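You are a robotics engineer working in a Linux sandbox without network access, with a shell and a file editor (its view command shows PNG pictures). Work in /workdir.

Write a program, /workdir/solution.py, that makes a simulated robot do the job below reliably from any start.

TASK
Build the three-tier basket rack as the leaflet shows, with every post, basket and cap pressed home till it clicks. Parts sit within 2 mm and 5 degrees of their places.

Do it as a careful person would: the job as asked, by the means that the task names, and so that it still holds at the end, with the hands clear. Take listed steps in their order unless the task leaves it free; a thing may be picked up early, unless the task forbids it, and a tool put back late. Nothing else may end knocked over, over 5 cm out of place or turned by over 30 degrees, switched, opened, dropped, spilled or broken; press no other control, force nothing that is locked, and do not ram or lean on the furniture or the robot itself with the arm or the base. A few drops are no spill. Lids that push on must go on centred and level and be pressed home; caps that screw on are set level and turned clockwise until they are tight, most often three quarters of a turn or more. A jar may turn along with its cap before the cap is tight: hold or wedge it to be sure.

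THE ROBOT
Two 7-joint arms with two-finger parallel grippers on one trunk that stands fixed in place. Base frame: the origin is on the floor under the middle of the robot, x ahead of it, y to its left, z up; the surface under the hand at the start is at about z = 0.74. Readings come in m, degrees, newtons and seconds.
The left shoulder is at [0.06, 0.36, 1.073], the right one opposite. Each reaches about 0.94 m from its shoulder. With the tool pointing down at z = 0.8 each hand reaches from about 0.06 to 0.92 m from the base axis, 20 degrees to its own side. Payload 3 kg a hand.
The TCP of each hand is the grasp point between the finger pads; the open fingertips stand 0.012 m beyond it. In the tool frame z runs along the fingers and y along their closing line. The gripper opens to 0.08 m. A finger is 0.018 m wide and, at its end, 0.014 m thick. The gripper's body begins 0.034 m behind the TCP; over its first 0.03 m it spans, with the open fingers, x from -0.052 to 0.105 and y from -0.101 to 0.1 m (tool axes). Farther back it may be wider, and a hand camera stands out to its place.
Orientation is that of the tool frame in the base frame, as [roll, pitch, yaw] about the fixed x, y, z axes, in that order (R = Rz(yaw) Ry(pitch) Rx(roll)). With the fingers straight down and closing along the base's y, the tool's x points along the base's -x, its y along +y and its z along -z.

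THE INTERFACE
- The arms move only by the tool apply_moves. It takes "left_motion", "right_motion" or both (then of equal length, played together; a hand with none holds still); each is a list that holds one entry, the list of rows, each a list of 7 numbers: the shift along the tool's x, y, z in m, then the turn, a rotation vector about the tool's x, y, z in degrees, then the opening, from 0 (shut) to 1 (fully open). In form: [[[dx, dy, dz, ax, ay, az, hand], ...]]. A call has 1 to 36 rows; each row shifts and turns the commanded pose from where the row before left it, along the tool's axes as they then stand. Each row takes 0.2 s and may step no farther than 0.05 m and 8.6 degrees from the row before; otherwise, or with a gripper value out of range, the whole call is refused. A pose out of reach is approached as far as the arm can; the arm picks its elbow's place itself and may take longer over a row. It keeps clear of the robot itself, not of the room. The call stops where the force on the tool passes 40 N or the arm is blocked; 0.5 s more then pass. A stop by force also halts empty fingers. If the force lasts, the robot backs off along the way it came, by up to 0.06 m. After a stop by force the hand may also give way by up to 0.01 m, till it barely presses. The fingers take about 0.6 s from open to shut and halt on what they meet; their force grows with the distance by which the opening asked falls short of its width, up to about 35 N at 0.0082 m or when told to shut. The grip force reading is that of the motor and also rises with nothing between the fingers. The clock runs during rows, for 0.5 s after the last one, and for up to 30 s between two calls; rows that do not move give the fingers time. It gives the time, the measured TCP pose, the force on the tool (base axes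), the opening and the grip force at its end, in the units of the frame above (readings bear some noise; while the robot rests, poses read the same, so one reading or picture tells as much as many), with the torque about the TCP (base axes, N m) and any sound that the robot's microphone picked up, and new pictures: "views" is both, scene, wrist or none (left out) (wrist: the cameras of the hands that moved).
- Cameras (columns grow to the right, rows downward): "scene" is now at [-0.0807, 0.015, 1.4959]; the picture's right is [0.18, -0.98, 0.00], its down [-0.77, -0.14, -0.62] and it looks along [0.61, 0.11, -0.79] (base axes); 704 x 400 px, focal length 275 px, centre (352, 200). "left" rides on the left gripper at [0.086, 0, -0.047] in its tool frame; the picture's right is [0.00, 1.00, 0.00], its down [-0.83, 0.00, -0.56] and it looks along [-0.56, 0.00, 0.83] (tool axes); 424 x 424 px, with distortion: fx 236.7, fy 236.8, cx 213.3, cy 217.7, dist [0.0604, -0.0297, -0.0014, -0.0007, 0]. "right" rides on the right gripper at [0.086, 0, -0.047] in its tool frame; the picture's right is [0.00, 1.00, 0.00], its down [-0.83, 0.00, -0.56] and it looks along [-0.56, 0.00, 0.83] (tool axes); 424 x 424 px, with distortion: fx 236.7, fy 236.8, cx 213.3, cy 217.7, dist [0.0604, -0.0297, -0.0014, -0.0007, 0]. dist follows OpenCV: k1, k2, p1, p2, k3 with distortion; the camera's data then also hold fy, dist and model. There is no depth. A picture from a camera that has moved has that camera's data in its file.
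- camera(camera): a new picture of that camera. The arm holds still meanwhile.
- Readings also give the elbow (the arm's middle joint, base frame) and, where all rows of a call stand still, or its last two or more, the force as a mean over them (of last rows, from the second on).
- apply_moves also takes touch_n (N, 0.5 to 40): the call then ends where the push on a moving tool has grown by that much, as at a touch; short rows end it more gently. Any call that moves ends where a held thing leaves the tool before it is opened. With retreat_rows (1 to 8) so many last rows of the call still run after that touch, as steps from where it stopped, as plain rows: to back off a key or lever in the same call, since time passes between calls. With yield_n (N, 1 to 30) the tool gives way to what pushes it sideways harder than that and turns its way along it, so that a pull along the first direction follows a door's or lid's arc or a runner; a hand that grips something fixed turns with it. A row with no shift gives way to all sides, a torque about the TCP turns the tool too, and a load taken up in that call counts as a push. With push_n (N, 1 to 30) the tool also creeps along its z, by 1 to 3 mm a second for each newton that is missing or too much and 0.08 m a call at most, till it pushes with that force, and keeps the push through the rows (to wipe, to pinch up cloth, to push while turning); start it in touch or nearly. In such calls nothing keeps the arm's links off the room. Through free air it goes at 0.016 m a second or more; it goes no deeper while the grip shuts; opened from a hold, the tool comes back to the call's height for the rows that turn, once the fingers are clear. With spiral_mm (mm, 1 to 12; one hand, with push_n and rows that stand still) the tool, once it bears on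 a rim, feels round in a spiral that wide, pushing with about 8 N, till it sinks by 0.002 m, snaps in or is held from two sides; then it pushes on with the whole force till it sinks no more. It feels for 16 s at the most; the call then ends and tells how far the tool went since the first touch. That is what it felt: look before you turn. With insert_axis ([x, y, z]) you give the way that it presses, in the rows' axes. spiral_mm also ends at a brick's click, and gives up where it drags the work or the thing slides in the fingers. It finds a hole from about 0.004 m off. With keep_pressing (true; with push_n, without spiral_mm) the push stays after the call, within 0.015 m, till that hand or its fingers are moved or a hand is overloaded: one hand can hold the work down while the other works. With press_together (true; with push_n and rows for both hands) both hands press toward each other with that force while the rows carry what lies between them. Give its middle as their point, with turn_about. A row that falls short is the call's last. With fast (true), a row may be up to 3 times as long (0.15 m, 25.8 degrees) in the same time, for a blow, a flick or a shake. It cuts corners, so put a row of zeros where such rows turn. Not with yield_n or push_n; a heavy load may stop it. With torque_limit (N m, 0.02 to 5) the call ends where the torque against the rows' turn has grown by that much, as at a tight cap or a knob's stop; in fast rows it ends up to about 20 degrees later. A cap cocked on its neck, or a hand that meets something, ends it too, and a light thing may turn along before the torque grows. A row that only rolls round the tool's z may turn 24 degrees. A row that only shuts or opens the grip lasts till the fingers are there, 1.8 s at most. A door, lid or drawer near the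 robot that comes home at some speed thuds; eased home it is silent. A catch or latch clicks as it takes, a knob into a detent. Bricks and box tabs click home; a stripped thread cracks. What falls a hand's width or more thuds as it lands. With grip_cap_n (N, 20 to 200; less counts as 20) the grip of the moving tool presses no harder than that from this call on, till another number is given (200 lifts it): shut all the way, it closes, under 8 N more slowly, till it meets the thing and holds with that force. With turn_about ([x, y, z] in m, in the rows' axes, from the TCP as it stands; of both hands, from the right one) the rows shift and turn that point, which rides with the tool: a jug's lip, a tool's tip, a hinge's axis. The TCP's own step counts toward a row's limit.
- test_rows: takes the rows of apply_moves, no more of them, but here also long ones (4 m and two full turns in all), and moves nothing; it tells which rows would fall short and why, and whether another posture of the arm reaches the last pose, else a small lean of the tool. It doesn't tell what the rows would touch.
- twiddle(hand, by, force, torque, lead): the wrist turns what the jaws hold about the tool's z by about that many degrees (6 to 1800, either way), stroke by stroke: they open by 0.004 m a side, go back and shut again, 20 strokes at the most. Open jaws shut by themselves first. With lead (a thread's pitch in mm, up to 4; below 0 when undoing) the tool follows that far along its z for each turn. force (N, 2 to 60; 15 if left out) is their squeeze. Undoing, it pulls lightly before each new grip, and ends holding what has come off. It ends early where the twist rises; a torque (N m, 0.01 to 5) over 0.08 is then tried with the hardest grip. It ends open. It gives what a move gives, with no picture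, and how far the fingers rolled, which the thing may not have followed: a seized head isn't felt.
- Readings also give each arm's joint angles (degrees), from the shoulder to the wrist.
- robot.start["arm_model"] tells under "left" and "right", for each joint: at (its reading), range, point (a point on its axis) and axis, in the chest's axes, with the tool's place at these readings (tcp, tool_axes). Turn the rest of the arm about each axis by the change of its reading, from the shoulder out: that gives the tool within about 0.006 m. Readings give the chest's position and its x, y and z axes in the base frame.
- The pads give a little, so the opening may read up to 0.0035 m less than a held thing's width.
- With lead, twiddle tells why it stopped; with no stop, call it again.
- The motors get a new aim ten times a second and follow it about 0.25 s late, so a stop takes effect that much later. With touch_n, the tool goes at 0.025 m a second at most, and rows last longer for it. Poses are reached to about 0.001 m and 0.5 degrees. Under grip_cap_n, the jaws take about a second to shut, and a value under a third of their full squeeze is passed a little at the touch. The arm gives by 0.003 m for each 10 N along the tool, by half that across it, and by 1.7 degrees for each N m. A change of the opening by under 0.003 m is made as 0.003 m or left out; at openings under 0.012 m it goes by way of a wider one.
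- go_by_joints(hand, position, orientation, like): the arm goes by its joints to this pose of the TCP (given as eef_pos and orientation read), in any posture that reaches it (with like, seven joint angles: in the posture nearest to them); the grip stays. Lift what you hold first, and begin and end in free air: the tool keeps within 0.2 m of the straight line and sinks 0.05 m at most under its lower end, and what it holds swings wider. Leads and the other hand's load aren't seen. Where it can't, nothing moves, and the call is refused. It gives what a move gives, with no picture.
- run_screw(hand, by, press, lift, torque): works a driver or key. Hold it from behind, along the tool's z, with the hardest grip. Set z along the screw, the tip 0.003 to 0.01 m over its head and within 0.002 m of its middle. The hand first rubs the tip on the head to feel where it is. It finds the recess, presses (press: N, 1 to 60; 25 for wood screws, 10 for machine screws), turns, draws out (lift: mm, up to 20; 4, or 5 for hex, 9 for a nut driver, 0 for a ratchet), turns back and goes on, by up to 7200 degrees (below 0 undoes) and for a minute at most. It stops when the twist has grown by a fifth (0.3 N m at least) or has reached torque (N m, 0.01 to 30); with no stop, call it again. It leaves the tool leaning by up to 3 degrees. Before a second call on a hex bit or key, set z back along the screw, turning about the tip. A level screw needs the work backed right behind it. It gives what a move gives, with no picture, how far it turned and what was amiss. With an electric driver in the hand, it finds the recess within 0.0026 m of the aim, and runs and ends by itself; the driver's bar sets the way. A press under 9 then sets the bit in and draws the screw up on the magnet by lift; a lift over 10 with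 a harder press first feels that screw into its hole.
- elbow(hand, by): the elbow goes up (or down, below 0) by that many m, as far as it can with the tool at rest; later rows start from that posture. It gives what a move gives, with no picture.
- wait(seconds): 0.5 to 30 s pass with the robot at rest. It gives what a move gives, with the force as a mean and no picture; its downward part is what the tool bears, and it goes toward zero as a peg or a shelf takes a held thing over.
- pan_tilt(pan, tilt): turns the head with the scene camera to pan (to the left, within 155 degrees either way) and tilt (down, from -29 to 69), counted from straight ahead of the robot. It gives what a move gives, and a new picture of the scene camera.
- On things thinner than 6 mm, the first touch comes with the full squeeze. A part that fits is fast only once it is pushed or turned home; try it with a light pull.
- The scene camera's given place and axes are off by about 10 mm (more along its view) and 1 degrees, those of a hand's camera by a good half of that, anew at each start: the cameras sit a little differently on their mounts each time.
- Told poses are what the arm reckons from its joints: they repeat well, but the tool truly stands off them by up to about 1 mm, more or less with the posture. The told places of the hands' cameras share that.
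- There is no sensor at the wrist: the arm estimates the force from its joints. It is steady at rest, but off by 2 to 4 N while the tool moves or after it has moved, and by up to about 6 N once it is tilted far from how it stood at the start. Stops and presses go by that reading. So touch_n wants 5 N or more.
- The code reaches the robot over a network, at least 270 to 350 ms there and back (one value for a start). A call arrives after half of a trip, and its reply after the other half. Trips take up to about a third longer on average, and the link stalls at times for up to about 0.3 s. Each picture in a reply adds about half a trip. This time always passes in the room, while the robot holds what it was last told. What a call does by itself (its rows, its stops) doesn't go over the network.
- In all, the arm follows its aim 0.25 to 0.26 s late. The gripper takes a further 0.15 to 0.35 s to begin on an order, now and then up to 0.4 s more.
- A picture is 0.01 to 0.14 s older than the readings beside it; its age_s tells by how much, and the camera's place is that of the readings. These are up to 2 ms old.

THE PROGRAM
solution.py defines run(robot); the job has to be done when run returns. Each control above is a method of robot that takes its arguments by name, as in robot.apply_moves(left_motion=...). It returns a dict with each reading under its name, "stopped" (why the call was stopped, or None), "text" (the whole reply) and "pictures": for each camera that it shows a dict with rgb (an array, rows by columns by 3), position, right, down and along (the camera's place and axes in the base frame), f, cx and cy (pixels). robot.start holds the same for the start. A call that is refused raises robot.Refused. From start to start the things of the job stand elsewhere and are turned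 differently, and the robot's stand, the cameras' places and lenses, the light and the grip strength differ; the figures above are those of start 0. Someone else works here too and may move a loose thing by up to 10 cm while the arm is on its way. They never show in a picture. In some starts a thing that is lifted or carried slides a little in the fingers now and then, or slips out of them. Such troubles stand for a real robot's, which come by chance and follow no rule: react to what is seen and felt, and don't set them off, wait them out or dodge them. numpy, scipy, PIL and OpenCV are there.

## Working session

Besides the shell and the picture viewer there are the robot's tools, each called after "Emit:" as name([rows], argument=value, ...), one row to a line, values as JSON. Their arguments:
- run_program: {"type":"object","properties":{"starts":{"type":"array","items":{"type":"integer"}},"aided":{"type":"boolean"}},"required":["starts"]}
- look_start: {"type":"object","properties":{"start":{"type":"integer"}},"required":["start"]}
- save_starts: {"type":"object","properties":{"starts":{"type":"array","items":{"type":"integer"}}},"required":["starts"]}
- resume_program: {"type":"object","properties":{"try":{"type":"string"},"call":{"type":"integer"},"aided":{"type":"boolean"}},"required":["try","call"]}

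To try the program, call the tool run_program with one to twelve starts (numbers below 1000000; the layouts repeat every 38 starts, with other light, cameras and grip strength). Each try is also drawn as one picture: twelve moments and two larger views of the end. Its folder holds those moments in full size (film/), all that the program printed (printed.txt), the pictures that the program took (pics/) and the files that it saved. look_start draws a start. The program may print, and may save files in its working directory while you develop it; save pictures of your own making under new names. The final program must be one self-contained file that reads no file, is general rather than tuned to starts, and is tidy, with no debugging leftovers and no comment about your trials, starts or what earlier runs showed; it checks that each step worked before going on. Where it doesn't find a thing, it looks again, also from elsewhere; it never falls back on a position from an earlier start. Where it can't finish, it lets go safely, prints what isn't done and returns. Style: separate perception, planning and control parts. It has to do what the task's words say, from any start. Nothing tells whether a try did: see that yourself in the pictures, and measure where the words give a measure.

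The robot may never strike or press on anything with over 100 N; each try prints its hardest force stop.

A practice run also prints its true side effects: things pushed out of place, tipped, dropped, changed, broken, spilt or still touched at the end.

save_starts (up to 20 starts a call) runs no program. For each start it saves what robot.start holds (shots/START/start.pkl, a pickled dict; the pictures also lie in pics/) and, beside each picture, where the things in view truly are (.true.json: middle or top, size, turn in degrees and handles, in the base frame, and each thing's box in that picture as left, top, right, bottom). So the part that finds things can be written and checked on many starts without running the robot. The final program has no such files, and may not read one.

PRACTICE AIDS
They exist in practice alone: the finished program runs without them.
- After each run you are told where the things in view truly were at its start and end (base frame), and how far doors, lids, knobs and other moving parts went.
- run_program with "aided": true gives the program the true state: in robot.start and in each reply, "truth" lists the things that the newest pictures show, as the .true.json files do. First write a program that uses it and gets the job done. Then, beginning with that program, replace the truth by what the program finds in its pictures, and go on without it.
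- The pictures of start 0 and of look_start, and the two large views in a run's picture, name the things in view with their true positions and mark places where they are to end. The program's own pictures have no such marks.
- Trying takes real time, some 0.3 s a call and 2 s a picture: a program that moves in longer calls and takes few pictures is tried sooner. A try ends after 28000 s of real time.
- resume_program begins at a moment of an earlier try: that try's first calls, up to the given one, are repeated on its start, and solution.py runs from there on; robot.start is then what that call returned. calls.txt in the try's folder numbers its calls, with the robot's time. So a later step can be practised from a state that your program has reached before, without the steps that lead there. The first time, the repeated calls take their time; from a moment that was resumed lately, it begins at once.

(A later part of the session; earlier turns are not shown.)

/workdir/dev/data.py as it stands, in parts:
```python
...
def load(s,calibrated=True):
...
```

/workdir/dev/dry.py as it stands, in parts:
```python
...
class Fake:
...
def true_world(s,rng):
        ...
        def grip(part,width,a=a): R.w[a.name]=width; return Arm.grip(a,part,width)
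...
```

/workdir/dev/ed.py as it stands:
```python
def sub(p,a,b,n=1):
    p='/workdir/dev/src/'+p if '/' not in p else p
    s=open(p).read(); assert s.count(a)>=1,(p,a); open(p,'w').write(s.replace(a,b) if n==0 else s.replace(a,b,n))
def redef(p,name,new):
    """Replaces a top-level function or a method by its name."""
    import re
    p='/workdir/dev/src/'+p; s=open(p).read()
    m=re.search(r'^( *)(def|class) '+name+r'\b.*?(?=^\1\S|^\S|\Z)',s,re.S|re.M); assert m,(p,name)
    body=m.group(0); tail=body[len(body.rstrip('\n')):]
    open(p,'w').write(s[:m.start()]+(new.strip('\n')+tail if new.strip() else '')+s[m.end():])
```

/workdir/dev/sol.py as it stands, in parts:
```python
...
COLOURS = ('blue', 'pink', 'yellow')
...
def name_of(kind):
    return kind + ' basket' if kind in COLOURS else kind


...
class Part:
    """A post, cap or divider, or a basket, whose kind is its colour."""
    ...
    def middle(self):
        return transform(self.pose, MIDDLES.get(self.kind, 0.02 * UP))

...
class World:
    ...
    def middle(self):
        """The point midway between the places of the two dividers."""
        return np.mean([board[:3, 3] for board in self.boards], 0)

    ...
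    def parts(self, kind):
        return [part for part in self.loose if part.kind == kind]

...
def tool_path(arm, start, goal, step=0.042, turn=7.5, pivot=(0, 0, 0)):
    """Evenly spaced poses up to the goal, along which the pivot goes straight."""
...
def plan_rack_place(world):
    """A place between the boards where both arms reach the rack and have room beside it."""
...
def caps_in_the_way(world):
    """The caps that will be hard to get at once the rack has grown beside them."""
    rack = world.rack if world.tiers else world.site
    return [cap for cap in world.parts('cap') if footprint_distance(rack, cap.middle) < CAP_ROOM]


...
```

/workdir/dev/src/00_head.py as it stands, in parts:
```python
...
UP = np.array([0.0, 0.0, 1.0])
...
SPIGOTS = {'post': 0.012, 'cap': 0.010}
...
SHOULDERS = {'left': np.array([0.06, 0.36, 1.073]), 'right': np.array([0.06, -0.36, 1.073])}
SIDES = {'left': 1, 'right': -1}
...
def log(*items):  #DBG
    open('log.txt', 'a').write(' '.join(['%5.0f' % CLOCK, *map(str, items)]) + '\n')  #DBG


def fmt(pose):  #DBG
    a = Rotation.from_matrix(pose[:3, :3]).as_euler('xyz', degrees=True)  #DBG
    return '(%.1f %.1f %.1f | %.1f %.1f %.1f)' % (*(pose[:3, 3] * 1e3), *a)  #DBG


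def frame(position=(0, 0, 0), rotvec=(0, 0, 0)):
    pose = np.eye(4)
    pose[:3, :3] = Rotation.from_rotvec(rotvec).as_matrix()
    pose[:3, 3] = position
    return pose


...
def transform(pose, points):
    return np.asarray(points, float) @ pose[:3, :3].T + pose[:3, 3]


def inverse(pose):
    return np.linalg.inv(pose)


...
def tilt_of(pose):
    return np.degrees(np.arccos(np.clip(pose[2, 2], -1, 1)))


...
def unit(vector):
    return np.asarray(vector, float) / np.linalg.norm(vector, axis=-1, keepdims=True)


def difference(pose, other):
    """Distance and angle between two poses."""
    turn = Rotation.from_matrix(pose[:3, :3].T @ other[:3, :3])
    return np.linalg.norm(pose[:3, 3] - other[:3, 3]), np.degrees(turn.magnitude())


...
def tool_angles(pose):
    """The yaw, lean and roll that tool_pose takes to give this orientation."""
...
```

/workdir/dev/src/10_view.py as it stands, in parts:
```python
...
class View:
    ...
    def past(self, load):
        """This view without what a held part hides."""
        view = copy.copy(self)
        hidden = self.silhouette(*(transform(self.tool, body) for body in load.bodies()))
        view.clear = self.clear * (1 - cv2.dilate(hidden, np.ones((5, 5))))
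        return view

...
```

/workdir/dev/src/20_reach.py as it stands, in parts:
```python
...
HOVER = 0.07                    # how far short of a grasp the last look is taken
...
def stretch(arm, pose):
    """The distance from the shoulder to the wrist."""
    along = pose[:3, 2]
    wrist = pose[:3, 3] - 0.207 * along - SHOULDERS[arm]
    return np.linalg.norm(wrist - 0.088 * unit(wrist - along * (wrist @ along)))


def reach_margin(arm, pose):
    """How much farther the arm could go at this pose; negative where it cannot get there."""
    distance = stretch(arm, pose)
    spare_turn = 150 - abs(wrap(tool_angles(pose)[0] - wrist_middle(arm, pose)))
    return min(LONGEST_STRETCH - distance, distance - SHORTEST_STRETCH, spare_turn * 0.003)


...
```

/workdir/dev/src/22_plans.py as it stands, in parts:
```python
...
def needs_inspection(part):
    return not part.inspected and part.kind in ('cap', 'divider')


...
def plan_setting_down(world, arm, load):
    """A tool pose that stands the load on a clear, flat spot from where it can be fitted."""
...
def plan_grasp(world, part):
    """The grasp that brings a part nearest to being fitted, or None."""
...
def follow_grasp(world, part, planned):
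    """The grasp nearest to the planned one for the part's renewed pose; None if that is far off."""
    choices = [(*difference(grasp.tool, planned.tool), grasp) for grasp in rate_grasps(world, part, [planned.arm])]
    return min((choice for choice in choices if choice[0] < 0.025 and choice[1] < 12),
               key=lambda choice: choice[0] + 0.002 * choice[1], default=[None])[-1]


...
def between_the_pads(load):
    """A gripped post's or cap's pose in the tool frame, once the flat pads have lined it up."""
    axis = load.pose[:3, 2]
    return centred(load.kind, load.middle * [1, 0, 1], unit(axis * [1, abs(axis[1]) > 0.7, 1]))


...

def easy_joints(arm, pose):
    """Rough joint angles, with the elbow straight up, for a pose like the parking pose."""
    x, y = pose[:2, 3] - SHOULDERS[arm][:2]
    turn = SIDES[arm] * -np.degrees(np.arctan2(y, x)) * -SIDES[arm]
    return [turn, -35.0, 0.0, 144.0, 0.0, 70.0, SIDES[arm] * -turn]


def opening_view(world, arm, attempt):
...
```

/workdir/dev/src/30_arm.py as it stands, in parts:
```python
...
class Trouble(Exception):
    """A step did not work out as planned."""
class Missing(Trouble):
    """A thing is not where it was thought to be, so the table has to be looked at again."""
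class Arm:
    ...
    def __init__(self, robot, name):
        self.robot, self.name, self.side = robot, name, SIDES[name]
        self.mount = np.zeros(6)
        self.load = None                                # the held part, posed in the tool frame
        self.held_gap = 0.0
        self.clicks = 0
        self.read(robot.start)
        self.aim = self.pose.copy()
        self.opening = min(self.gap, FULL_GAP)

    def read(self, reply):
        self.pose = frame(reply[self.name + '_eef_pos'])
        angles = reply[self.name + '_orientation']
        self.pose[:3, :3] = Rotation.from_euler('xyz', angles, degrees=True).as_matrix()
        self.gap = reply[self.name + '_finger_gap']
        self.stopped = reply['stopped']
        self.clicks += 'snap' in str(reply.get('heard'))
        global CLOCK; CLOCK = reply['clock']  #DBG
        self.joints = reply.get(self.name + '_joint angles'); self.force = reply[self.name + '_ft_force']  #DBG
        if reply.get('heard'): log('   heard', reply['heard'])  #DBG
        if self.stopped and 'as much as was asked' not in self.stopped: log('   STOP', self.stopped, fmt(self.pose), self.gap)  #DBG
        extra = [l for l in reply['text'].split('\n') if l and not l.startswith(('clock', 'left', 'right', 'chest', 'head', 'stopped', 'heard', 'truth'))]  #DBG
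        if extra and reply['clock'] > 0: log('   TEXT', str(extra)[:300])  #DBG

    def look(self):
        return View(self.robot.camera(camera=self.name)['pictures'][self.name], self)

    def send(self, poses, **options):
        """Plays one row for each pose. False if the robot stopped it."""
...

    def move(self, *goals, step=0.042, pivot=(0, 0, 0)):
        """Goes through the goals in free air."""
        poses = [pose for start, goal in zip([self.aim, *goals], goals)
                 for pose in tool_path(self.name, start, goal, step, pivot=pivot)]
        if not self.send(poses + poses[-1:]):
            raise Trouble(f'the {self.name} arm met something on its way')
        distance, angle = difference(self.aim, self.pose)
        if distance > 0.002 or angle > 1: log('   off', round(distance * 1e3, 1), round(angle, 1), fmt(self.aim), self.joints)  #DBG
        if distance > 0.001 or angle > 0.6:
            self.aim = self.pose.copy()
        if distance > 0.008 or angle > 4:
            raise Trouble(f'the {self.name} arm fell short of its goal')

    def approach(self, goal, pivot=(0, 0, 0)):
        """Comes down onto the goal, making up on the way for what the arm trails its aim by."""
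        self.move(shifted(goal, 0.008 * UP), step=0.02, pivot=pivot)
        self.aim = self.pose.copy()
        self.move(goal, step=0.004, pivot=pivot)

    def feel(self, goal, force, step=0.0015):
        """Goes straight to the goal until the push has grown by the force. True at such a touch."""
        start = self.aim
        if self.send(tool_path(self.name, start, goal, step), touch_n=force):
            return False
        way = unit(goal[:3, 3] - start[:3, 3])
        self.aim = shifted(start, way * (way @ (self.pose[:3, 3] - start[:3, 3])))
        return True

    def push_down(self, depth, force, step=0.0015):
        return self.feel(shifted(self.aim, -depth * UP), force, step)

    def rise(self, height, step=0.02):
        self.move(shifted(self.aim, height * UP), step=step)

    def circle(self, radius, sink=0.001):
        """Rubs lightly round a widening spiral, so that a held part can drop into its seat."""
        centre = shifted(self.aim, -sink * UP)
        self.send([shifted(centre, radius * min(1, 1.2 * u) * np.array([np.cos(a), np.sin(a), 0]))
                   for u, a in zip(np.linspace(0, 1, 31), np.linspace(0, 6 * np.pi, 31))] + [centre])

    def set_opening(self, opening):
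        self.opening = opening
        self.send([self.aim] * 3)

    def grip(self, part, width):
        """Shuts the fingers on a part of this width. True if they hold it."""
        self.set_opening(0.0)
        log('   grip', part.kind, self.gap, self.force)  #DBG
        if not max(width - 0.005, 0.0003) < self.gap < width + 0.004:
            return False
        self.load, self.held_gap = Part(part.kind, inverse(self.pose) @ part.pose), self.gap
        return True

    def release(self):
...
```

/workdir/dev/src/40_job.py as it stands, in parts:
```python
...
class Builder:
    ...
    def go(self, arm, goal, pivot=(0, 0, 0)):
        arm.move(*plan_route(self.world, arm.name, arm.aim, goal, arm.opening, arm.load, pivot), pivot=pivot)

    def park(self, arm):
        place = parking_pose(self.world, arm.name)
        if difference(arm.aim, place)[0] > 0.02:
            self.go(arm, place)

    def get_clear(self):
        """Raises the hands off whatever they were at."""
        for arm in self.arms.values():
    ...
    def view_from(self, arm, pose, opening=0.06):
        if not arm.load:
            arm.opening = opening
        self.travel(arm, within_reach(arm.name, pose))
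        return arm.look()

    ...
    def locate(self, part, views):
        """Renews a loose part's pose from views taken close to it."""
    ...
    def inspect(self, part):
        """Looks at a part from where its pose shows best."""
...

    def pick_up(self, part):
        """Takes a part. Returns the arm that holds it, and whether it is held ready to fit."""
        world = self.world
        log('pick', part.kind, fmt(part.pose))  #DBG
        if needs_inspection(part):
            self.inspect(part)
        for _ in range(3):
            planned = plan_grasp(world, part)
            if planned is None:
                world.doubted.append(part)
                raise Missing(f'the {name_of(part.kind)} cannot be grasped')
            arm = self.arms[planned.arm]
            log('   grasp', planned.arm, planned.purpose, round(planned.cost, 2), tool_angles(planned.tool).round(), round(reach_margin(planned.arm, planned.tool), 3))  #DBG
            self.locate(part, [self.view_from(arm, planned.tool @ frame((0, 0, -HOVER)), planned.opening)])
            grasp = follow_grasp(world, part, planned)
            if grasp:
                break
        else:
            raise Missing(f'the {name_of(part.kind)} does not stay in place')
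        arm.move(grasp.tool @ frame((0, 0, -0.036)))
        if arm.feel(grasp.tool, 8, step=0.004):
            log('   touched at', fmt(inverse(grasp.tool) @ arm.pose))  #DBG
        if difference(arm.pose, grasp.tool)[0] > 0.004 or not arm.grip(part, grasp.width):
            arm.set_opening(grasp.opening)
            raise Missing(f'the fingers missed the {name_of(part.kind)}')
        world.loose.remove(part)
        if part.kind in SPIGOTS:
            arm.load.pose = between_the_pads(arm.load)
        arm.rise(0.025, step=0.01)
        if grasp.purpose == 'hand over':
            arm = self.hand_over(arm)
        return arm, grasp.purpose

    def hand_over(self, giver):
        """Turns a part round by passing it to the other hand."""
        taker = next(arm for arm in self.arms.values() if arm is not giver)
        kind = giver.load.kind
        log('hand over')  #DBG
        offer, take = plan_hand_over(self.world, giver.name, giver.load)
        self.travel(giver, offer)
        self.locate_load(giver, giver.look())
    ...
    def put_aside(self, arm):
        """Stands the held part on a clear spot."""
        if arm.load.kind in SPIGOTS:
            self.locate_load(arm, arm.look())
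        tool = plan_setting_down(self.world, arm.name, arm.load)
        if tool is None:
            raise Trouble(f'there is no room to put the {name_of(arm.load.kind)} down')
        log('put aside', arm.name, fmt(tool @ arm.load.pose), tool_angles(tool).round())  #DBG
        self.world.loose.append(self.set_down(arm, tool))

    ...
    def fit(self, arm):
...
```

```bash
cd /workdir/dev; cat src/12_parts.py src/13_survey.py; cat dry.py data.py
```

```text
# ======================================================================================
# Perception: posts, caps and dividers from close by
# ======================================================================================

def outline(view, kind, pose, lowest=-1.0):
    """Visible points of a part's silhouette in its own frame, and their normals in the picture.

    Points below the height `lowest` on the part are left out, as a holder may hide them.
    """
    hulls = []
    for body in BODIES[kind]:
        pixels = view.project(transform(pose, body))
        order = cv2.convexHull(pixels.astype(np.float32), returnPoints=False).ravel()
        sides = np.roll(pixels[order], -1, 0) - pixels[order]
        hulls.append((body[order], pixels[order], sides, unit(sides[:, ::-1] * [1, -1] + 1e-9)))
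    anchors, normals = [], []
    for number, (corners, pixels, sides, outward) in enumerate(hulls):
        along = np.r_[0, np.cumsum(np.linalg.norm(sides, axis=1))]
        places = np.interp(np.linspace(0, along[-1], int(np.clip(along[-1] / 2, 8, 150)), endpoint=False),
                           along, np.arange(len(along)))
        side, part = places.astype(int), (places % 1)[:, None]
        points = corners[side] * (1 - part) + np.roll(corners, -1, 0)[side] * part
        beside = view.project(transform(pose, points)) + 1.5 * outward[side]
        _, others, _, walls = hulls[1 - number]
        free = ((beside[:, None] - others) * walls).sum(2).max(1) > 0
        free &= (points[:, 2] >= lowest) & (sample_pixels(view.clear, beside) > 0.99)
        anchors.append(points[free])
        normals.append(outward[side][free])
    return np.vstack(anchors), np.vstack(normals)


def contrast(views, kind, pose, shifts=((0, 0, 0),), lowest=-1.0):
    """How much greyer the silhouette is inside than outside, for each shift of the part."""
    scores = []
    for view in views:
        anchors, normals = outline(view, kind, pose, lowest)
        if len(anchors) > 10:
            pixels = view.project(transform(pose, anchors) + np.asarray(shifts)[:, None])
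            depths = (0.8, 1.6) if kind == 'divider' else (1.5, 3.0)
            scores.append(np.mean([sample_pixels(view.grey, pixels - depth * normals)
                                   - sample_pixels(view.grey, pixels + (depth + 0.5) * normals)
                                   for depth in depths], axis=(0, 2)))
    return np.mean(scores, 0) if scores else np.zeros(len(shifts))


def best_shift(views, kind, pose, reach, step, lowest=-1.0):
    """The level shift of the pose that suits the pictures best, as (contrast, pose)."""
    shifts = plane_grid((-reach, -reach), (reach, reach), step).reshape(-1, 3)
    scores = contrast(views, kind, pose, shifts, lowest)
    return scores.max(), shifted(pose, shifts[scores.argmax()])


def nearest_edges(view, pixels, normals, reach):
    """Along each normal, the pixel where grey ends most sharply, and how sure that edge is."""
    steps = np.arange(-reach - 2, reach + 2.1, 0.5)
    lines = pixels[:, None] + steps[:, None] * normals[:, None]
    colour = np.stack([sample_pixels(view.warmth, lines), sample_pixels(view.rosiness, lines),
                       0.25 * np.log(sample_pixels(view.light, lines) + 15)], -1)
    sharpness = np.linalg.norm(colour[:, 5:-3] - colour[:, 3:-5], axis=2)
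    grey = sample_pixels(view.grey, lines)
    drop = np.maximum(grey[:, :-8] - grey[:, 8:], 0)
    strength = (sharpness * drop) ** 4 + 1e-20
    peak = strength.argmax(1)
    strength *= np.abs(np.arange(strength.shape[1]) - peak[:, None]) <= 3
    offsets = strength @ steps[4:-4] / strength.sum(1)
    return pixels + offsets[:, None] * normals, ramp(drop[np.arange(len(peak)), peak], 0.1, 0.5)


def fit_outline(views, kind, prior, doubts, start=None, pivot=None, lowest=-1.0, reaches=(4, 3, 2)):
    """Draws a part's silhouette onto the edges in the pictures.

    `doubts` are the prior's standard deviations: three shifts along the prior's axes and three
    turns in degrees about the pivot. Returns the pose, and the share of the outline that fits.
    """
    pivot = frame(MIDDLES[kind] if pivot is None else pivot)
    scale = np.r_[doubts[:3], np.radians(doubts[3:])]

    def place(values):
        return prior @ pivot @ frame(*np.split(values[:6] * scale, 2)) @ inverse(pivot)

    offset = inverse(prior @ pivot) @ (prior if start is None else start) @ pivot
    values = np.r_[np.r_[offset[:3, 3], Rotation.from_matrix(offset[:3, :3]).as_rotvec()] / scale, 0]
    for reach in reaches:
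        pose, matches = place(values), []
        for view in views:
            anchors, normals = outline(view, kind, pose, lowest)
            if len(anchors) > 10:
                edges, sure = nearest_edges(view, view.project(transform(pose, anchors)), normals, reach)
                matches.append((view, anchors, normals, edges, sure))
        if not matches:
            return pose, 0.0

        def misses(values):
            return np.concatenate([((view.project(transform(place(values), anchors)) - edges)
                                    * normals).sum(1) + 0.5 * values[6]
                                   for view, anchors, normals, edges, _ in matches])

        sure = np.concatenate([match[4] for match in matches])
        miss = misses(values)
        slopes = np.column_stack([misses(values + 0.01 * step) - miss for step in np.eye(7)]) / 0.01
        change = np.zeros(7)
        for _ in range(6):
            weighted = slopes.T * (0.7 * sure / (1 + ((miss + slopes @ change) / (0.25 * reach)) ** 2))
            change = -np.linalg.solve(weighted @ slopes + np.eye(7), weighted @ miss + values)
        values = values + change
    return place(values), float(np.mean((np.abs(misses(values)) < 1.0) * (sure > 0.3)))


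def sight_post(views, guess):
    """The exact pose of a post that stands near the guess, or None."""
    score, pose = best_shift(views, 'post', guess, 0.016, 0.001, lowest=0.025)
    pose, share = fit_outline(views, 'post', pose, (0.003, 0.003, 0.0003, 0.7, 0.7, 0.01), lowest=0.025)
    return pose if score > 0.25 and share > 0.55 else None


def sight_divider(views, guess):
    """The exact pose of a divider that stands near the guess, or None."""
    _, pose = max((best_shift(views, 'divider', guess @ frame(rotvec=np.radians(turn) * UP),
                              0.012, 0.0015, lowest=0.018) for turn in range(-6, 7, 3)),
                  key=lambda item: item[0])
    pose, share = fit_outline(views, 'divider', pose, (0.003, 0.003, 0.0005, 2, 0.5, 3), lowest=0.018)
    return pose if share > 0.45 else None


def resting_axes():
    """The directions that the axis of a cap at rest can have."""
    tilts, turns = np.radians([69, 90, 134]), np.radians(np.arange(0, 360, 20))
    return [UP, -UP] + [np.array([np.sin(t) * np.cos(a), np.sin(t) * np.sin(a), np.cos(t)])
                        for t in tilts for a in turns]


def centred(kind, middle, axis):
    return axis_frame(middle, axis) @ frame(-MIDDLES[kind])


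def sight_cap(views, spot, surfaces):
    """The pose of a cap that rests on one of the surfaces near the spot, or None."""
    choices = []
    for surface in surfaces:
        upright = frame(np.r_[spot[:2], surface])
        middle = transform(best_shift(views, 'cap', upright, 0.018, 0.0015)[1], MIDDLES['cap'])
        for kind, axis in [('cap in ring', UP)] + [('cap', axis) for axis in resting_axes()]:
            choices.append((*best_shift(views, kind, centred(kind, middle, axis), 0.004, 0.001), kind))
    fits = []
    for _, pose, kind in sorted(choices, key=lambda choice: -choice[0])[:6]:
        turn = 1.5 if abs(pose[2, 2]) > 0.99 else 5
        pose, share = fit_outline(views, kind, pose, (0.001, 0.001, 0.001, turn, turn, 0.01), reaches=(3, 2))
        fits.append((share + contrast(views, kind, pose)[0], pose))
    quality, pose = max(fits, key=lambda fit: fit[0])
    log('   cap fits', [(round(q, 2), round(tilt_of(p)), round(p[2, 3], 4)) for q, p in fits])  #DBG
    return pose if quality > 0.9 else None


def follow(view, kind, pose):
    """The pose of a resting part after a small shift, or None if it is no longer there."""
    _, start = best_shift([view], kind, pose, 0.006, 0.001)
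    pose, share = fit_outline([view], kind, start, (0.001, 0.001, 0.0004, 1, 1, 0.01), reaches=(3, 2))
    log('   follow', round(share, 2), fmt(pose))  #DBG
    return pose if share > 0.4 else None


def sight_held(view, kind, held):
    """A post's or cap's pose in the tool frame, starting from the expected one, or None."""
    grip = transform(inverse(held), (0, 0, 0.003)) * UP
    pose, share = fit_outline([view], kind, view.tool @ held, (0.001, 0.0007, 0.0005, 0.5, 0.8, 0.01),
                              pivot=grip, reaches=(6, 4, 3, 2))
    log('   held', round(share, 2), fmt(held), '->', fmt(inverse(view.tool) @ pose))  #DBG
    return inverse(view.tool) @ pose if share > 0.4 else None


# ======================================================================================
# Perception: the whole table
# ======================================================================================

MAP_LOW, MAP_HIGH, MAP_STEP = np.array([0.15, -0.78]), np.array([1.11, 0.84]), 0.003


def agreement(views, images, z, masks=None):
    """A map, at height z, of what the views' images agree on, and of how well it is seen."""
    grid = plane_grid(MAP_LOW, MAP_HIGH, MAP_STEP, z)
    values, weights = [], []
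    for view, image, mask in zip(views, images, masks or [view.clear for view in views]):
        pixels = view.project(grid)
        steepness = unit(view.position - grid)[..., 2]
        weights.append((sample_pixels(mask, pixels) > 0.99) * ramp(steepness, 0.45, 0.85))
        values.append(sample_pixels(image, pixels))
    values, weights = np.array(values), np.array(weights)
    total = weights.sum(0) + 1e-6
    mean = (values * weights).sum(0) / total
    spread = np.sqrt(((values - mean) ** 2 * weights).sum(0) / total)
    return (mean - 0.5 * spread).astype(np.float32), total.astype(np.float32)


def map_point(cell, z):
    return np.r_[MAP_LOW + np.asarray(cell) * MAP_STEP, z]


def map_values(image, points):
    cells = (np.asarray(points)[..., :2] - MAP_LOW) / MAP_STEP
    return sample_pixels(image.astype(np.float32), cells[..., ::-1])


def moved(image, shift):
    """A map moved by a shift in metres."""
    matrix = np.array([[1, 0, shift[1] / MAP_STEP], [0, 1, shift[0] / MAP_STEP]])
    return cv2.warpAffine(image.astype(np.float32), matrix, image.shape[::-1])


def narrow_features(view, image):
    """What is left of a grey mask without broad areas and without the fringe of blue things."""
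    cold = cv2.dilate((blur(view.warmth, 0.8) < -0.11).astype(np.uint8), np.ones((5, 5)))
    broad = cv2.morphologyEx(np.maximum(blur(view.grey, 1.0), cold), cv2.MORPH_OPEN,
                             cv2.getStructuringElement(cv2.MORPH_ELLIPSE, (27, 27)))
    return blur(np.maximum(image - cv2.dilate(broad, np.ones((3, 3))), 0) * (1 - cold), 1.2)


def find_lines(score, length, threshold):
    """Straight bars of a map that stand out from what is beside them: (score, cell, yaw)."""
    yaws, responses = np.arange(0, 180, 4), []
    ridge = blur(score, 0.7) - blur(score, 6)
    for yaw in np.radians(yaws):
        along = np.array([moved(ridge, (step * np.cos(yaw), step * np.sin(yaw)))
                          for step in np.linspace(-length / 2, length / 2, 9)])
        responses.append(along.mean(0) - 0.5 * along.std(0))
    best, turn = np.max(responses, 0), np.argmax(responses, 0)
    return [(best[tuple(cell)], cell, yaws[turn[tuple(cell)]])
            for cell in peaks(best, int(length / MAP_STEP), threshold)]


class Survey:
    """What pictures from high above show on the table."""

    def __init__(self, views, table):
        self.views, self.table = views, table
        self.masks = [view.clear for view in views]
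        self.wood, _ = agreement(views, [view.wood for view in views], table)
        self.on_table = blur((self.wood > 0.4).astype(np.float32), 0.015 / MAP_STEP) > 0.3
        self.grey = [narrow_features(view, view.grey) for view in views]
        self.pale = [narrow_features(view, view.pale) for view in views]

    def layer(self, images, z):
        score, seen = agreement(self.views, images, z, self.masks)
        return score * ramp(seen, 0.3, 1.5) * self.on_table

    def masks_without(self, parts):
        bodies = [body for part in parts for body in part.bodies()]
        return [mask * (1 - cv2.dilate(view.silhouette(*bodies), np.ones((5, 5))))
                for view, mask in zip(self.views, self.masks)]

    def set_aside(self, parts):
        """Leaves known parts out of the searches that follow."""
        self.masks = self.masks_without(parts)

    def post_map(self):
        base = self.table + BOARD_HEIGHT
        layers = [self.layer(self.grey, base + height) for height in (0.025, 0.045, 0.065, 0.084)]
        above = self.layer(self.grey, base + 0.125)
        return (np.mean(layers, 0) + np.min(layers, 0)) / 2 - 0.5 * np.maximum(above, 0)

    def boards(self):
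        """The two boards, each known by its row of posts and the divider in front of it."""
        posts = blur(self.post_map(), 1.0)
        plates = blur(self.layer(self.grey, self.table + BOARD_HEIGHT + 0.03), 1.0)
        marks = [(posts, point) for point in BOARD_POSTS] + \
                [(plates * 0.3, (0, y, 0)) for y in np.linspace(-0.045, 0.045, 5)]
        yaws = np.arange(-30, 31, 1.5)
        scores = np.array([sum(moved(image, -transform(level_frame((0, 0, 0), yaw), point))
                               for image, point in marks) for yaw in yaws])
        return [level_frame(map_point(cell, self.table + BOARD_HEIGHT), yaws[scores[:, cell[0], cell[1]].argmax()])
                for cell in peaks(scores.max(0), int(0.6 / MAP_STEP), 1.2)[:2]]

    def standing_posts(self):
        score = self.post_map()
        fits = [best_shift(self.views, 'post', frame(map_point(cell, self.table + BOARD_HEIGHT)), 0.004, 0.002, 0.025)
                for cell in peaks(score, 17, 0.25)]
        log('   posts', [round(float(fit[0]), 2) for fit in fits])  #DBG
        return [pose for quality, pose in fits if quality > 0.38]

    def standing_dividers(self):
        score = self.layer(self.pale, self.table + BOARD_HEIGHT + DIVIDER_SHOULDER - 0.005)
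        return [level_frame(map_point(cell, self.table), yaw) for _, cell, yaw in find_lines(score, 0.1, 0.1)]

    def small_things(self):
        height = self.table + 0.018
        score = blur(self.layer(self.pale, height), 1.0)
        score -= blur(score, 7)
        log('   small', [round(float(score[tuple(cell)]), 2) for cell in peaks(score, 11, 0.2)])  #DBG
        return [map_point(cell, height) for cell in peaks(score, 11, 0.3)]

    def front_edge(self, y):
        """The x at which the table begins, around this y."""
        column = int((y - MAP_LOW[1]) / MAP_STEP)
        woody = np.median(self.wood[:, max(column - 50, 0):column + 50], axis=1) > 0.6
        return MAP_LOW[0] + MAP_STEP * np.argmax(ndimage.binary_opening(woody, np.ones(8)))

    def scenery(self, nearest_x, baskets):
        """Points that fill the broad white and blue things at the back: the leaflet and the like."""
        points = [np.zeros((0, 3))]
        for images, height in (([view.pale for view in self.views], 0.3),
                               ([view.coloured('blue').astype(np.float32) for view in self.views], 0.11)):
            score, _ = agreement(self.views, images, self.table, self.masks_without(baskets))
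            solid = ndimage.binary_opening(blur(score, 2) > 0.5, np.ones((9, 9)))
            border = np.argwhere(solid & ~ndimage.binary_erosion(solid))[::4] * MAP_STEP + MAP_LOW
            points += [np.column_stack([border, np.full(len(border), z)])[border[:, 0] > nearest_x]
                       for z in self.table + np.arange(height, 0, -0.025)]
        return np.vstack(points)


def rough_basket(views, colour, table):
    found = [item for view in views for item in basket_outlines(view, colour, table + FOOT_HEIGHT)]
    return max(found, key=lambda item: item[0])[1] if found else None


def read_table(views, world):
    """Renews all that the world knows about the things beside the rack."""
    survey = Survey(views, world.table)
    baskets = [Part(colour, rough_basket(views, colour, world.table)) for colour in COLOURS[world.tiers:]]
    loose = [basket for basket in baskets if basket.pose is not None]
    survey.set_aside(world.rack_parts())
    if not world.boards:
        world.boards = survey.boards()
        if len(world.boards) < 2:
            world.boards = []
            return
        world.front_edge = survey.front_edge(world.middle[1])
        world.scenery = survey.scenery(world.middle[0] + 0.25, loose)
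        world.bare = survey.wood > 0.5

    def among_the_parts(point):
        nearest_scenery = np.linalg.norm(world.scenery[:, :2] - point[:2], axis=1).min(initial=1.0)
        return nearest_scenery > 0.03 and point[0] < max(board[0, 3] for board in world.boards) + 0.34

    def standing(kind, poses):
        parts = [Part(kind, at_height(pose, world.ground(pose[:3, 3]))) for pose in poses]
        doubted = np.array([part.middle for part in world.doubted if part.kind == kind]).reshape(-1, 3)
        return [part for part in parts if among_the_parts(part.middle)
                and np.linalg.norm(doubted - part.middle, axis=1).min(initial=1.0) > 0.015]

    loose += standing('post', survey.standing_posts())
    loose += standing('divider', survey.standing_dividers())[:2 - len(world.slotted)]
    survey.set_aside(loose)
    world.loose = loose + standing('cap', map(frame, survey.small_things()))


def sight_loose(world, part, views):
    """The exact pose of a loose part from views close to it, or None."""
    view = views[-1]
    if part.kind in COLOURS:
        sighting = search_basket(view, part.kind, part.pose)
        return sighting and sighting.pose
    if part.kind == 'post':
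        return sight_post(views, part.pose)
    if part.kind == 'divider':
        return follow_divider(view, part.pose) if part.inspected else sight_divider(views, part.pose)
    if part.inspected:
        return follow(view, 'cap', part.pose)
    return sight_cap(views, part.middle, {float(world.ground(part.middle, margin)) for margin in (0.02, -0.02)})


def sight_load(view, load):
    """The pose of a held part in the tool frame, or None."""
    if load.kind in COLOURS:
        sighting = sight_basket(view, load.kind, view.tool @ load.pose)
        return sighting and inverse(view.tool) @ sighting.pose
    return load.pose if load.kind == 'divider' else sight_held(view, load.kind, load.pose)


def follow_divider(view, pose):
    return pose


"""Kinematic dry run of planning + control on the true layouts."""
from data import *
import sol, io, contextlib, traceback
from multiprocessing import Pool
class Fake:
    class Refused(Exception): pass
    def __init__(s):
        s.p={'left':tool_pose((.5,.265,1.04)),'right':tool_pose((.61,-.185,1.02))}; s.g={'left':.08,'right':.08}; s.t=0; s.w={'left':0,'right':0}
        s.start=s.rep(); s.hook=None
    def rep(s):
        r={'stopped':None,'clock':s.t,'text':'','pictures':{}}
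        for n in s.p:
            r[n+'_eef_pos']=s.p[n][:3,3].copy(); r[n+'_orientation']=Rotation.from_matrix(s.p[n][:3,:3]).as_euler('xyz',degrees=True); r[n+'_finger_gap']=max(s.g[n],s.w[n]); r[n+'_ft_force']=[0,0,0]
        return r
    def apply_moves(s,left_motion=None,right_motion=None,**k):
        n='left' if left_motion else 'right'; rows=(left_motion or right_motion)[0]; assert 1<=len(rows)<=36
        for r in rows:
            assert np.linalg.norm(r[:3])<=.05 and np.linalg.norm(r[3:6])<=8.6 and 0<=r[6]<=1,r
            s.p[n]=s.p[n]@frame(r[:3],np.radians(r[3:6])); s.g[n]=r[6]*.08; s.t+=.2; s.hook(n,k)
        s.t+=.9
        return s.rep()
def true_world(s,rng):
    w=World(); T=truth(s); divs=[t for t in T if 'divider' in t['name']]
    w.boards=[level_frame((*t['centre'][:2],.749),wrap(t['yaw']+90,180)) for t in divs]
    mid=np.mean([b[:3,3] for b in w.boards],0); w.front_edge=mid[0]-.10
    w.scenery=block((mid[0]+.405,mid[1]-.15,.74),(mid[0]+.43,mid[1]+.2,1.0),.025)
    g=plane_grid(MAP_LOW,MAP_HIGH,MAP_STEP); w.bare=(g[...,0]>w.front_edge)&(g[...,1]<mid[1]+.5)&(g[...,0]<mid[0]+.12)
    for t in T:
        n=t['name']; c=np.array(t['centre'])
        if 'divider' in n: w.loose.append(Part('divider',level_frame((*c[:2],.749),t['yaw'])))
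        elif 'basket' in n: k=n.split()[-2]; w.loose.append(Part(k,level_frame((*c[:2],.751),t['yaw'])))
        elif 'post' in n: w.loose.append(Part('post',frame((*c[:2],.749))))
        elif 'cap' in n:
            a=rng.uniform(0,6.28); tl=np.radians(t['tilt']); w.loose.append(Part('cap',centred('cap',c,np.array([np.sin(tl)*np.cos(a),np.sin(tl)*np.sin(a),np.cos(tl)]))))
    while len(w.parts('cap'))<4:
        p=np.array([mid[0]+rng.uniform(-.08,.05),mid[1]+rng.uniform(-.45,0),0]); p[2]=w.ground(p)
        if np.linalg.norm(w.obstacles()[:,:2]-p[:2],axis=1).min()>.035: w.loose.append(Part('cap',frame(p)))
    return w
def one(s):
    os.makedirs(f'/tmp/dry/{s}',exist_ok=True); os.chdir(f'/tmp/dry/{s}'); open('log.txt','w')
    R=Fake(); B=Builder(R); B.world=true_world(s,np.random.default_rng(s)); B.surveyed=True; worst={'room':(1,''),'reach':(1,''),'arms':(1,'')}; cur=[None]
    def hook(n,k):
        a=B.arms[n]; p=R.p[n]; where=f'{n} t={R.t:.0f} {B.world.next_kind()}'
        worst['reach']=min(worst['reach'],(round(float(reach_margin(n,p)),3),where))
        if p[2,3]<1.08 and 'touch_n' not in k:
            near=[q for q in B.world.loose if np.linalg.norm(q.middle-p[:3,3])<.03 or (q.kind in('post','divider') and np.linalg.norm(q.middle-p[:3,3])<.05) or (q.kind in COLOURS and footprint_distance(q.pose,p[:3,3])<.001)]
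            pts=B.world.obstacles(near); worst['room']=min(worst['room'],(round(float(box_distance(hand_boxes(.03)[2:],p,pts)),3),where))
        o=R.p['left' if n=='right' else 'right']; worst['arms']=min(worst['arms'],(round(box_distance(hand_boxes(.03)[2:],p,transform(o,np.vstack([block(*b,.03) for b in hand_boxes(.03)[2:]]))),3),where))
    R.hook=hook
    for a in B.arms.values():
        a.look=lambda:None
        def pd(depth,force,step=0,a=a):
            if force==TOUCH: a.feel(shifted(a.aim,-.012*UP),6)
            else: a.clicks+=1
        a.push_down=pd
        def grip(part,width,a=a): R.w[a.name]=width; return Arm.grip(a,part,width)
        a.grip=grip
        def rel(a=a):
            p=Arm.release(a); R.w[a.name]=0
            if p.kind=='cap' and tilt_of(p.pose)<35: p.pose=frame((*p.middle[:2],B.world.ground(p.middle)))
            return p
        a.release=rel
    def locate(part,views): part.inspected=True
    B.locate=locate; B.locate_rack=lambda v:True; B.locate_load=lambda a,v:None
    def survey(): B.surveyed=True
    B.survey=survey
    f=io.StringIO(); t=time.time()
    with contextlib.redirect_stdout(f):
        try: B.build(); B.finish()
        except Exception: print(traceback.format_exc()[-700:])
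    L=open('log.txt').read()
    return f"{s} left {len(B.world.left_to_do())} sim {R.t:.0f} aside {L.count('put aside')} ho {L.count('hand over')} {' | '.join('%s %.3f %s'%(k,*v) for k,v in worst.items() if v[0]<(.029 if k=='arms' else .007))} {sorted(set(f.getvalue().splitlines()))[:3] if 'Trace' not in f.getvalue() else f.getvalue()}"
if __name__=='__main__':
    for r in Pool(2).imap(one,[int(a) for a in sys.argv[1:]] or range(38)): print(r,flush=True)
import sys,pickle,json,glob,os,time
sys.path.insert(0,'/workdir/dev')
from sol import *
from PIL import Image
np.set_printoptions(precision=4,suppress=True,linewidth=170)
class FakeArm:
    def __init__(s,name): s.name=name; s.mount=np.zeros(6); s.side=SIDES[name]
CT=frame((.086,0,-.047),Rotation.from_matrix(np.column_stack([[0,1,0],[-0.8261,0,-0.5635],[-0.5635,0,0.8261]])).as_rotvec())
def picview(f,arm,gap=.08):
    d=json.load(open(f[:-4]+'.json')); d['rgb']=np.array(Image.open(f).convert('RGB'))
    told=frame(d['position'],Rotation.from_matrix(np.column_stack([d['right'],d['down'],d['along']])).as_rotvec())
    arm.pose=told@inverse(CT); arm.gap=gap; v=View(d,arm); v.file=f; return v
def truth(s): return json.load(open(f'/workdir/shots/{s%38}/pics/000_scene.true.json'))['things']
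STARTS=[6,11,23,4,7,13,16,22,28,31,34]
def load(s,calibrated=True):
    arms={n:FakeArm(n) for n in SIDES}; out=[]
    if calibrated and os.path.exists(f'/tmp/mount{s}.pkl'):
        m=pickle.load(open(f'/tmp/mount{s}.pkl','rb'))
        for n in arms: arms[n].mount=m[n]
    d=glob.glob(f'/workdir/runs/01[78]_start{s}')[0]
    files=sorted(f for f in glob.glob(d+'/pics/*.png') if 'scene' not in f)
    if os.path.exists(d+'/views.pkl'): tags=[x[0] for x in pickle.load(open(d+'/views.pkl','rb'))]
    else: tags=[l.split()[2] for l in open(d+'/printed.txt') if l.startswith('SHOT')]
    for f,t in zip(files,['start']*2+tags):
        v=picview(f,arms['left' if 'left' in f else 'right']); v.tag=t; out.append(v)
    return arms,out
def true_basket(s,c):
    t=[t for t in truth(s) if t['name'].endswith(c+' basket')][0]
    return level_frame((*t['centre'][:2],.751),t['yaw']),t['tilt']
def show(ims,path='/tmp/m1.png',cols=4):
    ims=[np.clip(i,0,255).astype(np.uint8) for i in ims]; ims=[np.dstack([i]*3) if i.ndim==2 else i for i in ims]
    h=max(i.shape[0] for i in ims); w=max(i.shape[1] for i in ims)
    ims=[np.pad(i,((0,h-i.shape[0]),(0,w-i.shape[1]),(0,0))) for i in ims]
    while len(ims)%cols: ims.append(np.zeros_like(ims[0]))
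    Image.fromarray(np.vstack([np.hstack(ims[i:i+cols]) for i in range(0,len(ims),cols)])).save(path)
def unplain(x):
    if isinstance(x,list): return [unplain(i) for i in x]
    if isinstance(x,tuple) and len(x)==2 and x[0] in('World','Part'): return {'World':World,'Part':Part}[x[0]](**{k:unplain(v) for k,v in x[1].items()})
    return x
class Event:
    def __init__(s,run,files,clock,tag,views,data):
        s.run,s.files,s.clock,s.tag,s.raw=run,files,clock,tag,views; s.__dict__.update({k:unplain(v) for k,v in data.items()})
    @property
    def views(s):
        out=[]
        for n,name,mount,tool,gap in s.raw:
            a=FakeArm(name); a.mount=mount; a.pose=tool; a.gap=gap; f=s.files[n]
            d=json.load(open(f[:-4]+'.json')); d['rgb']=np.array(Image.open(f).convert('RGB')); v=View(d,a); v.file=f; out.append(v)
        return out
def events(run,tag=None):
    d='/workdir/runs/'+run; files=sorted(f for f in glob.glob(d+'/pics/*.png') if 'scene' not in f); f=open(d+'/events.pkl','rb'); out=[]
    while True:
        try: e=pickle.load(f)
        except EOFError: return out
        if tag in(None,e[1]): out.append(Event(run,files,*e))
def overlay(v,kind,pose,scale=2,crop=None,colour=(255,0,0)):
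    im=cv2.resize(v.rgb.astype(np.uint8),None,fx=scale,fy=scale,interpolation=cv2.INTER_CUBIC)
    if pose is not None:
        pts=np.vstack([HOLES,SOCKETS]) if kind in COLOURS else outline(v,kind,pose)[0]
        for p in v.project(transform(pose,pts)) if len(pts) else []: cv2.circle(im,tuple(np.round((p+.5)*scale-.5).astype(int)),1 if kind in COLOURS else 0,colour,-1)
        if crop:
            c=np.clip(np.round(v.project(transform(pose,MIDDLES.get(kind,np.zeros(3))))).astype(int),crop,424-crop); im=im[(c[1]-crop)*scale:(c[1]+crop)*scale,(c[0]-crop)*scale:(c[0]+crop)*scale]
    return im
```

```bash
cd /workdir/dev; cat > /tmp/e1.py <<'EOF'
from ed import *
redef('22_plans.py','easy_joints','''
def easy_joints(arm, pose):
    """Rough joint angles, with the elbow straight up, for a pose like the parking pose."""
    x, y = pose[:2, 3] - SHOULDERS[arm][:2]
    inward = -SIDES[arm] * np.degrees(np.arctan2(y, x))
    return [inward, -35.0, 0.0, 144.0, 0.0, 70.0, inward]
''')
sub('20_reach.py','def reach_margin(','''def elbow_swing(arm, pose, elbow):
    """How far the elbow stands outward of the upright plane through shoulder and wrist."""
    wrist = transform(pose, (0, 0, -0.207)) - SHOULDERS[arm]
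    return SIDES[arm] * unit(np.cross(UP, wrist)) @ (elbow - SHOULDERS[arm])


def reach_margin(''')
sub('30_arm.py',"""        self.joints = reply.get(self.name + '_joint angles'); self.force""","""        self.force""")
sub('30_arm.py',"""        self.stopped = reply['stopped']
""","""        self.joints, self.elbow = reply[self.name + '_joint angles'], reply[self.name + '_elbow']
        self.stopped = reply['stopped']
""")
redef('30_arm.py','move','''
    def move(self, *goals, step=0.042, pivot=(0, 0, 0)):
        """Goes through the goals in free air, in stages where the hand turns far."""
        poses = [pose for start, goal in zip([self.aim, *goals], goals)
                 for pose in tool_path(self.name, start, goal, step, pivot=pivot)]
        turns = np.cumsum([difference(*pair)[1] for pair in zip([self.aim, *poses], poses)])
        stages = np.floor(turns * np.ceil(turns[-1] / 80) / (turns[-1] + 1e-6))
        for stage in np.unique(stages):
            rows = [pose for pose, number in zip(poses, stages) if number == stage]
            if not self.send(rows + rows[-1:]):
                raise Trouble(f'the {self.name} arm met something on its way')
            if len(poses) > 8:
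                self.raise_elbow()
        distance, angle = difference(self.aim, self.pose)
        if distance > 0.002 or angle > 1: log('   off', round(distance * 1e3, 1), round(angle, 1), fmt(self.aim), self.joints)  #DBG
        if distance > 0.001 or angle > 0.6:
            self.aim = self.pose.copy()
        if distance > 0.008 or angle > 4:
            raise Trouble(f'the {self.name} arm fell short of its goal')

    def raise_elbow(self):
        """Brings back an elbow that has swung aside, where it could meet the wall."""
        for _ in range(3):
            swing = elbow_swing(self.name, self.pose, self.elbow)
            if -0.12 < swing < 0.05 or stretch(self.name, self.pose) < 0.26:
                return
            self.read(self.robot.elbow(hand=self.name, by=0.2))
            log('   elbow', self.name, round(swing, 2), '->', round(elbow_swing(self.name, self.pose, self.elbow), 2))  #DBG
            if abs(elbow_swing(self.name, self.pose, self.elbow) - swing) < 0.01:
                return

    def untwist(self):
        """Takes up the easy posture again if the upper arm has turned over."""
        if max(abs(self.joints[0]), abs(self.joints[2])) > 100:
            log('   untwist', self.name, self.joints)  #DBG
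            angles = Rotation.from_matrix(self.aim[:3, :3]).as_euler('xyz', degrees=True)
            with contextlib.suppress(self.robot.Refused):
                self.read(self.robot.go_by_joints(hand=self.name, position=self.aim[:3, 3].tolist(),
                                                  orientation=angles.tolist(), like=easy_joints(self.name, self.aim)))
            self.aim = self.pose.copy()
''')
sub('40_job.py',"""            self.go(arm, place)

""","""            self.go(arm, place)
            arm.untwist()

""")
redef('40_job.py','pick_up','''
    def pick_up(self, part):
        """Takes a part. Returns the arm that holds it, and whether it is held ready to fit."""
        world = self.world
        log('pick', part.kind, fmt(part.pose))  #DBG
        if needs_inspection(part):
            self.inspect(part)
        for _ in range(4):
            planned = plan_grasp(world, part)
            if planned is None:
                world.doubted.append(part)
                raise Missing(f'the {name_of(part.kind)} cannot be grasped')
            arm = self.arms[planned.arm]
            log('   grasp', planned.arm, planned.purpose, round(planned.cost, 2), tool_angles(planned.tool).round(), round(reach_margin(planned.arm, planned.tool), 3))  #DBG
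            self.locate(part, [self.view_from(arm, planned.tool @ frame((0, 0, -HOVER)), planned.opening)])
            grasp = follow_grasp(world, part, planned)
            if grasp and self.reach_for(arm, part, grasp):
                break
        else:
            raise Missing(f'the {name_of(part.kind)} does not stay in place')
        if not arm.grip(part, grasp.width):
            arm.set_opening(grasp.opening)
            raise Missing(f'the fingers missed the {name_of(part.kind)}')
        world.loose.remove(part)
        if part.kind in SPIGOTS:
            arm.load.pose = between_the_pads(arm.load)
        arm.rise(0.025, step=0.01)
        if grasp.purpose == 'hand over':
            arm = self.hand_over(arm)
        return arm, grasp.purpose

    def reach_for(self, arm, part, grasp):
        """Puts the open fingers round a part. False, with the hand drawn back, if that failed."""
        before = part.pose
        arm.move(grasp.tool @ frame((0, 0, -0.036)))
        if arm.feel(grasp.tool, 8, step=0.004):
            log('   touched at', fmt(inverse(grasp.tool) @ arm.pose))  #DBG
        arrived = difference(arm.pose, grasp.tool)[0] < 0.004
        if arrived and part.kind in COLOURS:
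            self.locate(part, [arm.look()])
            distance, angle = difference(before, part.pose)
            arrived = distance < 0.006 and angle < 4
        if not arrived:
            arm.move(grasp.tool @ frame((0, 0, -HOVER)))
        return arrived
''')
sub('30_arm.py',"""        self.load, self.held_gap = Part(part.kind, inverse(self.pose) @ part.pose), self.gap
""","""        self.load, self.held_gap = Part(part.kind, inverse(self.pose) @ part.pose), self.gap
        self.taken_at = self.pose.copy()
""")
sub('30_arm.py',"""        self.held_gap = 0.0
""","""        self.held_gap = 0.0
        self.taken_at = None                            # the tool's pose when it gripped that part
""")
sub('40_job.py',"""        tool = plan_setting_down(self.world, arm.name, arm.load)
""","""        tool = arm.taken_at if arm.load.kind in COLOURS else plan_setting_down(self.world, arm.name, arm.load)
""")
sub('40_job.py','''"""Stands the held part on a clear spot."""''','''"""Stands the held part on a clear spot; a basket goes back to where it was taken."""''')
sub('/workdir/dev/dry.py',"r[n+'_ft_force']=[0,0,0]","r[n+'_ft_force']=[0,0,0]; r[n+'_joint angles']=[0]*7; r[n+'_elbow']=SHOULDERS[n]+.3*UP")
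sub('/workdir/dev/dry.py',"a.look=lambda:None","a.look=lambda:NoView()")
sub('/workdir/dev/dry.py',"def true_world","class NoView:\n    def past(s,l): return s\ndef true_world")
EOF
python3 /tmp/e1.py; cat py; ./py -W ignore dry.py 0 1 4 7 11 23
```

```text
#!/bin/bash
cd /workdir/dev; python3 build.py; PYTHONPATH=$PYTHONPATH:/workdir/dev OMP_NUM_THREADS=1 OPENBLAS_NUM_THREADS=1 python3 "$@"
0 left 16 sim 43 aside 0 ho 0  ['', '                        ^^^^^^^^^', '         ~~~~~~~^^']
1 left 16 sim 46 aside 0 ho 0  ['', '                        ^^^^^^^^^', '         ~~~~~~~^^']
4 left 16 sim 38 aside 0 ho 0  ['', '                        ^^^^^^^^^', '         ~~~~~~~^^']
7 left 16 sim 78 aside 1 ho 0 room 0.003 right t=47 post ['', '                        ^^^^^^^^^', '         ~~~~~~~^^']
11 left 16 sim 46 aside 0 ho 0  ['', '                        ^^^^^^^^^', '         ~~~~~~~^^']
23 left 17 sim 56 aside 1 ho 0  ['Trying again: there is no room to put the cap down.']Traceback (most recent call last):
  File "/tmp/e1.py", line 1, in <module>
    from ed import *
ModuleNotFoundError: No module named 'ed'
```

```bash
cd /workdir/dev; export PYTHONPATH=/workdir/dev; python3 /tmp/e1.py; sed -i "s/\[:3\] if 'Trace' not in f.getvalue() else/[:3] if 'File' not in f.getvalue() else/" dry.py; ./py -W ignore dry.py 0 1 4 7 11 23
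```

```text
Traceback (most recent call last):
  File "/workdir/dev/dry.py", line 2, in <module>
    from data import *
  File "/workdir/dev/data.py", line 3, in <module>
    from sol import *
  File "/workdir/dev/sol.py", line 12, in <module>
    import cv2
ModuleNotFoundError: No module named 'cv2'
```

```bash
cd /workdir/dev; cat > pe <<'EOF'
#!/bin/bash
# runs an edit script from stdin
cd /workdir/dev; (echo "from ed import *"; cat) > /tmp/_edit.py; PYTHONPATH=$PYTHONPATH:/workdir/dev python3 /tmp/_edit.py
EOF
chmod +x pe; ./py -W ignore dry.py 0 1 4 7 11 23
```

```text
0 left 0 sim 562 aside 1 ho 2 reach -0.071 left t=419 cap []
1 left 0 sim 514 aside 0 ho 0  []
4 left 0 sim 522 aside 1 ho 0 reach 0.002 right t=493 divider []
7 left 0 sim 594 aside 3 ho 0 room 0.003 right t=49 post []
11 left 0 sim 658 aside 5 ho 0 room -0.000 left t=464 cap []
23 left 17 sim 57 aside 1 ho 0  ['Trying again: there is no room to put the cap down.']
```

```bash
cd /workdir/dev; cat /tmp/dry/23/log.txt | head -20; cat > /tmp/t.py <<'EOF'
from dry import *
w=true_world(23,np.random.default_rng(23)); print(w.middle,w.front_edge,[ (p.middle.round(3),round(tilt_of(p.pose))) for p in w.parts('cap')])
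w.site=plan_rack_place(w); print(fmt(w.site))
cap=caps_in_the_way(w)[0]; g=plan_grasp(w,cap); print(g.arm,g.purpose,tool_angles(g.tool))
w.loose.remove(cap); L=Part('cap',inverse(g.tool)@cap.pose)
print(plan_setting_down(w,g.arm,L))
EOF
./py -W ignore /tmp/t.py
```

```text
    0 site (647.5 42.5 750.0 | 0.0 0.0 90.0) caps in the way 2
    9 site (647.5 42.5 750.0 | 0.0 0.0 90.0) caps in the way 2
    9 pick cap (666.0 -60.0 740.0 | 0.0 0.0 0.0)
    9    grasp right fit 0.68 [-15.   0.   0.] 0.108
   16    grip cap 0.0205 [0, 0, 0]
   18 put aside right (720.0 -450.0 740.0 | 0.0 0.0 -120.0) [60.  0.  0.]
   25    down at (-0.0 0.0 -0.0 | 0.0 0.0 0.0)
   28 site (647.5 42.5 750.0 | 0.0 0.0 90.0) caps in the way 1
   37 site (647.5 42.5 750.0 | 0.0 0.0 90.0) caps in the way 1
   37 pick cap (577.3 -113.5 740.0 | 0.0 0.0 0.0)
   37    grasp right fit 0.01 [0. 0. 0.] 0.209
   45    grip cap 0.0205 [0, 0, 0]
   46 TROUBLE
   48 TROUBLE
   50 TROUBLE
   52 TROUBLE
[0.6425 0.0425 0.749 ] 0.5425000000000001 [(array([0.589, 0.478, 0.752]), 0), (array([0.587, 0.364, 0.752]), 0), (array([ 0.666, -0.06 ,  0.752]), 0), (array([ 0.577, -0.113,  0.752]), 0)]
(647.5 42.5 750.0 | 0.0 0.0 90.0)
right fit [-15.   0.   0.]
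[[-0.5    -0.866   0.      0.72  ]
 [-0.866   0.5     0.     -0.45  ]
 [ 0.      0.     -1.      0.7635]
 [ 0.      0.      0.      1.    ]]
```

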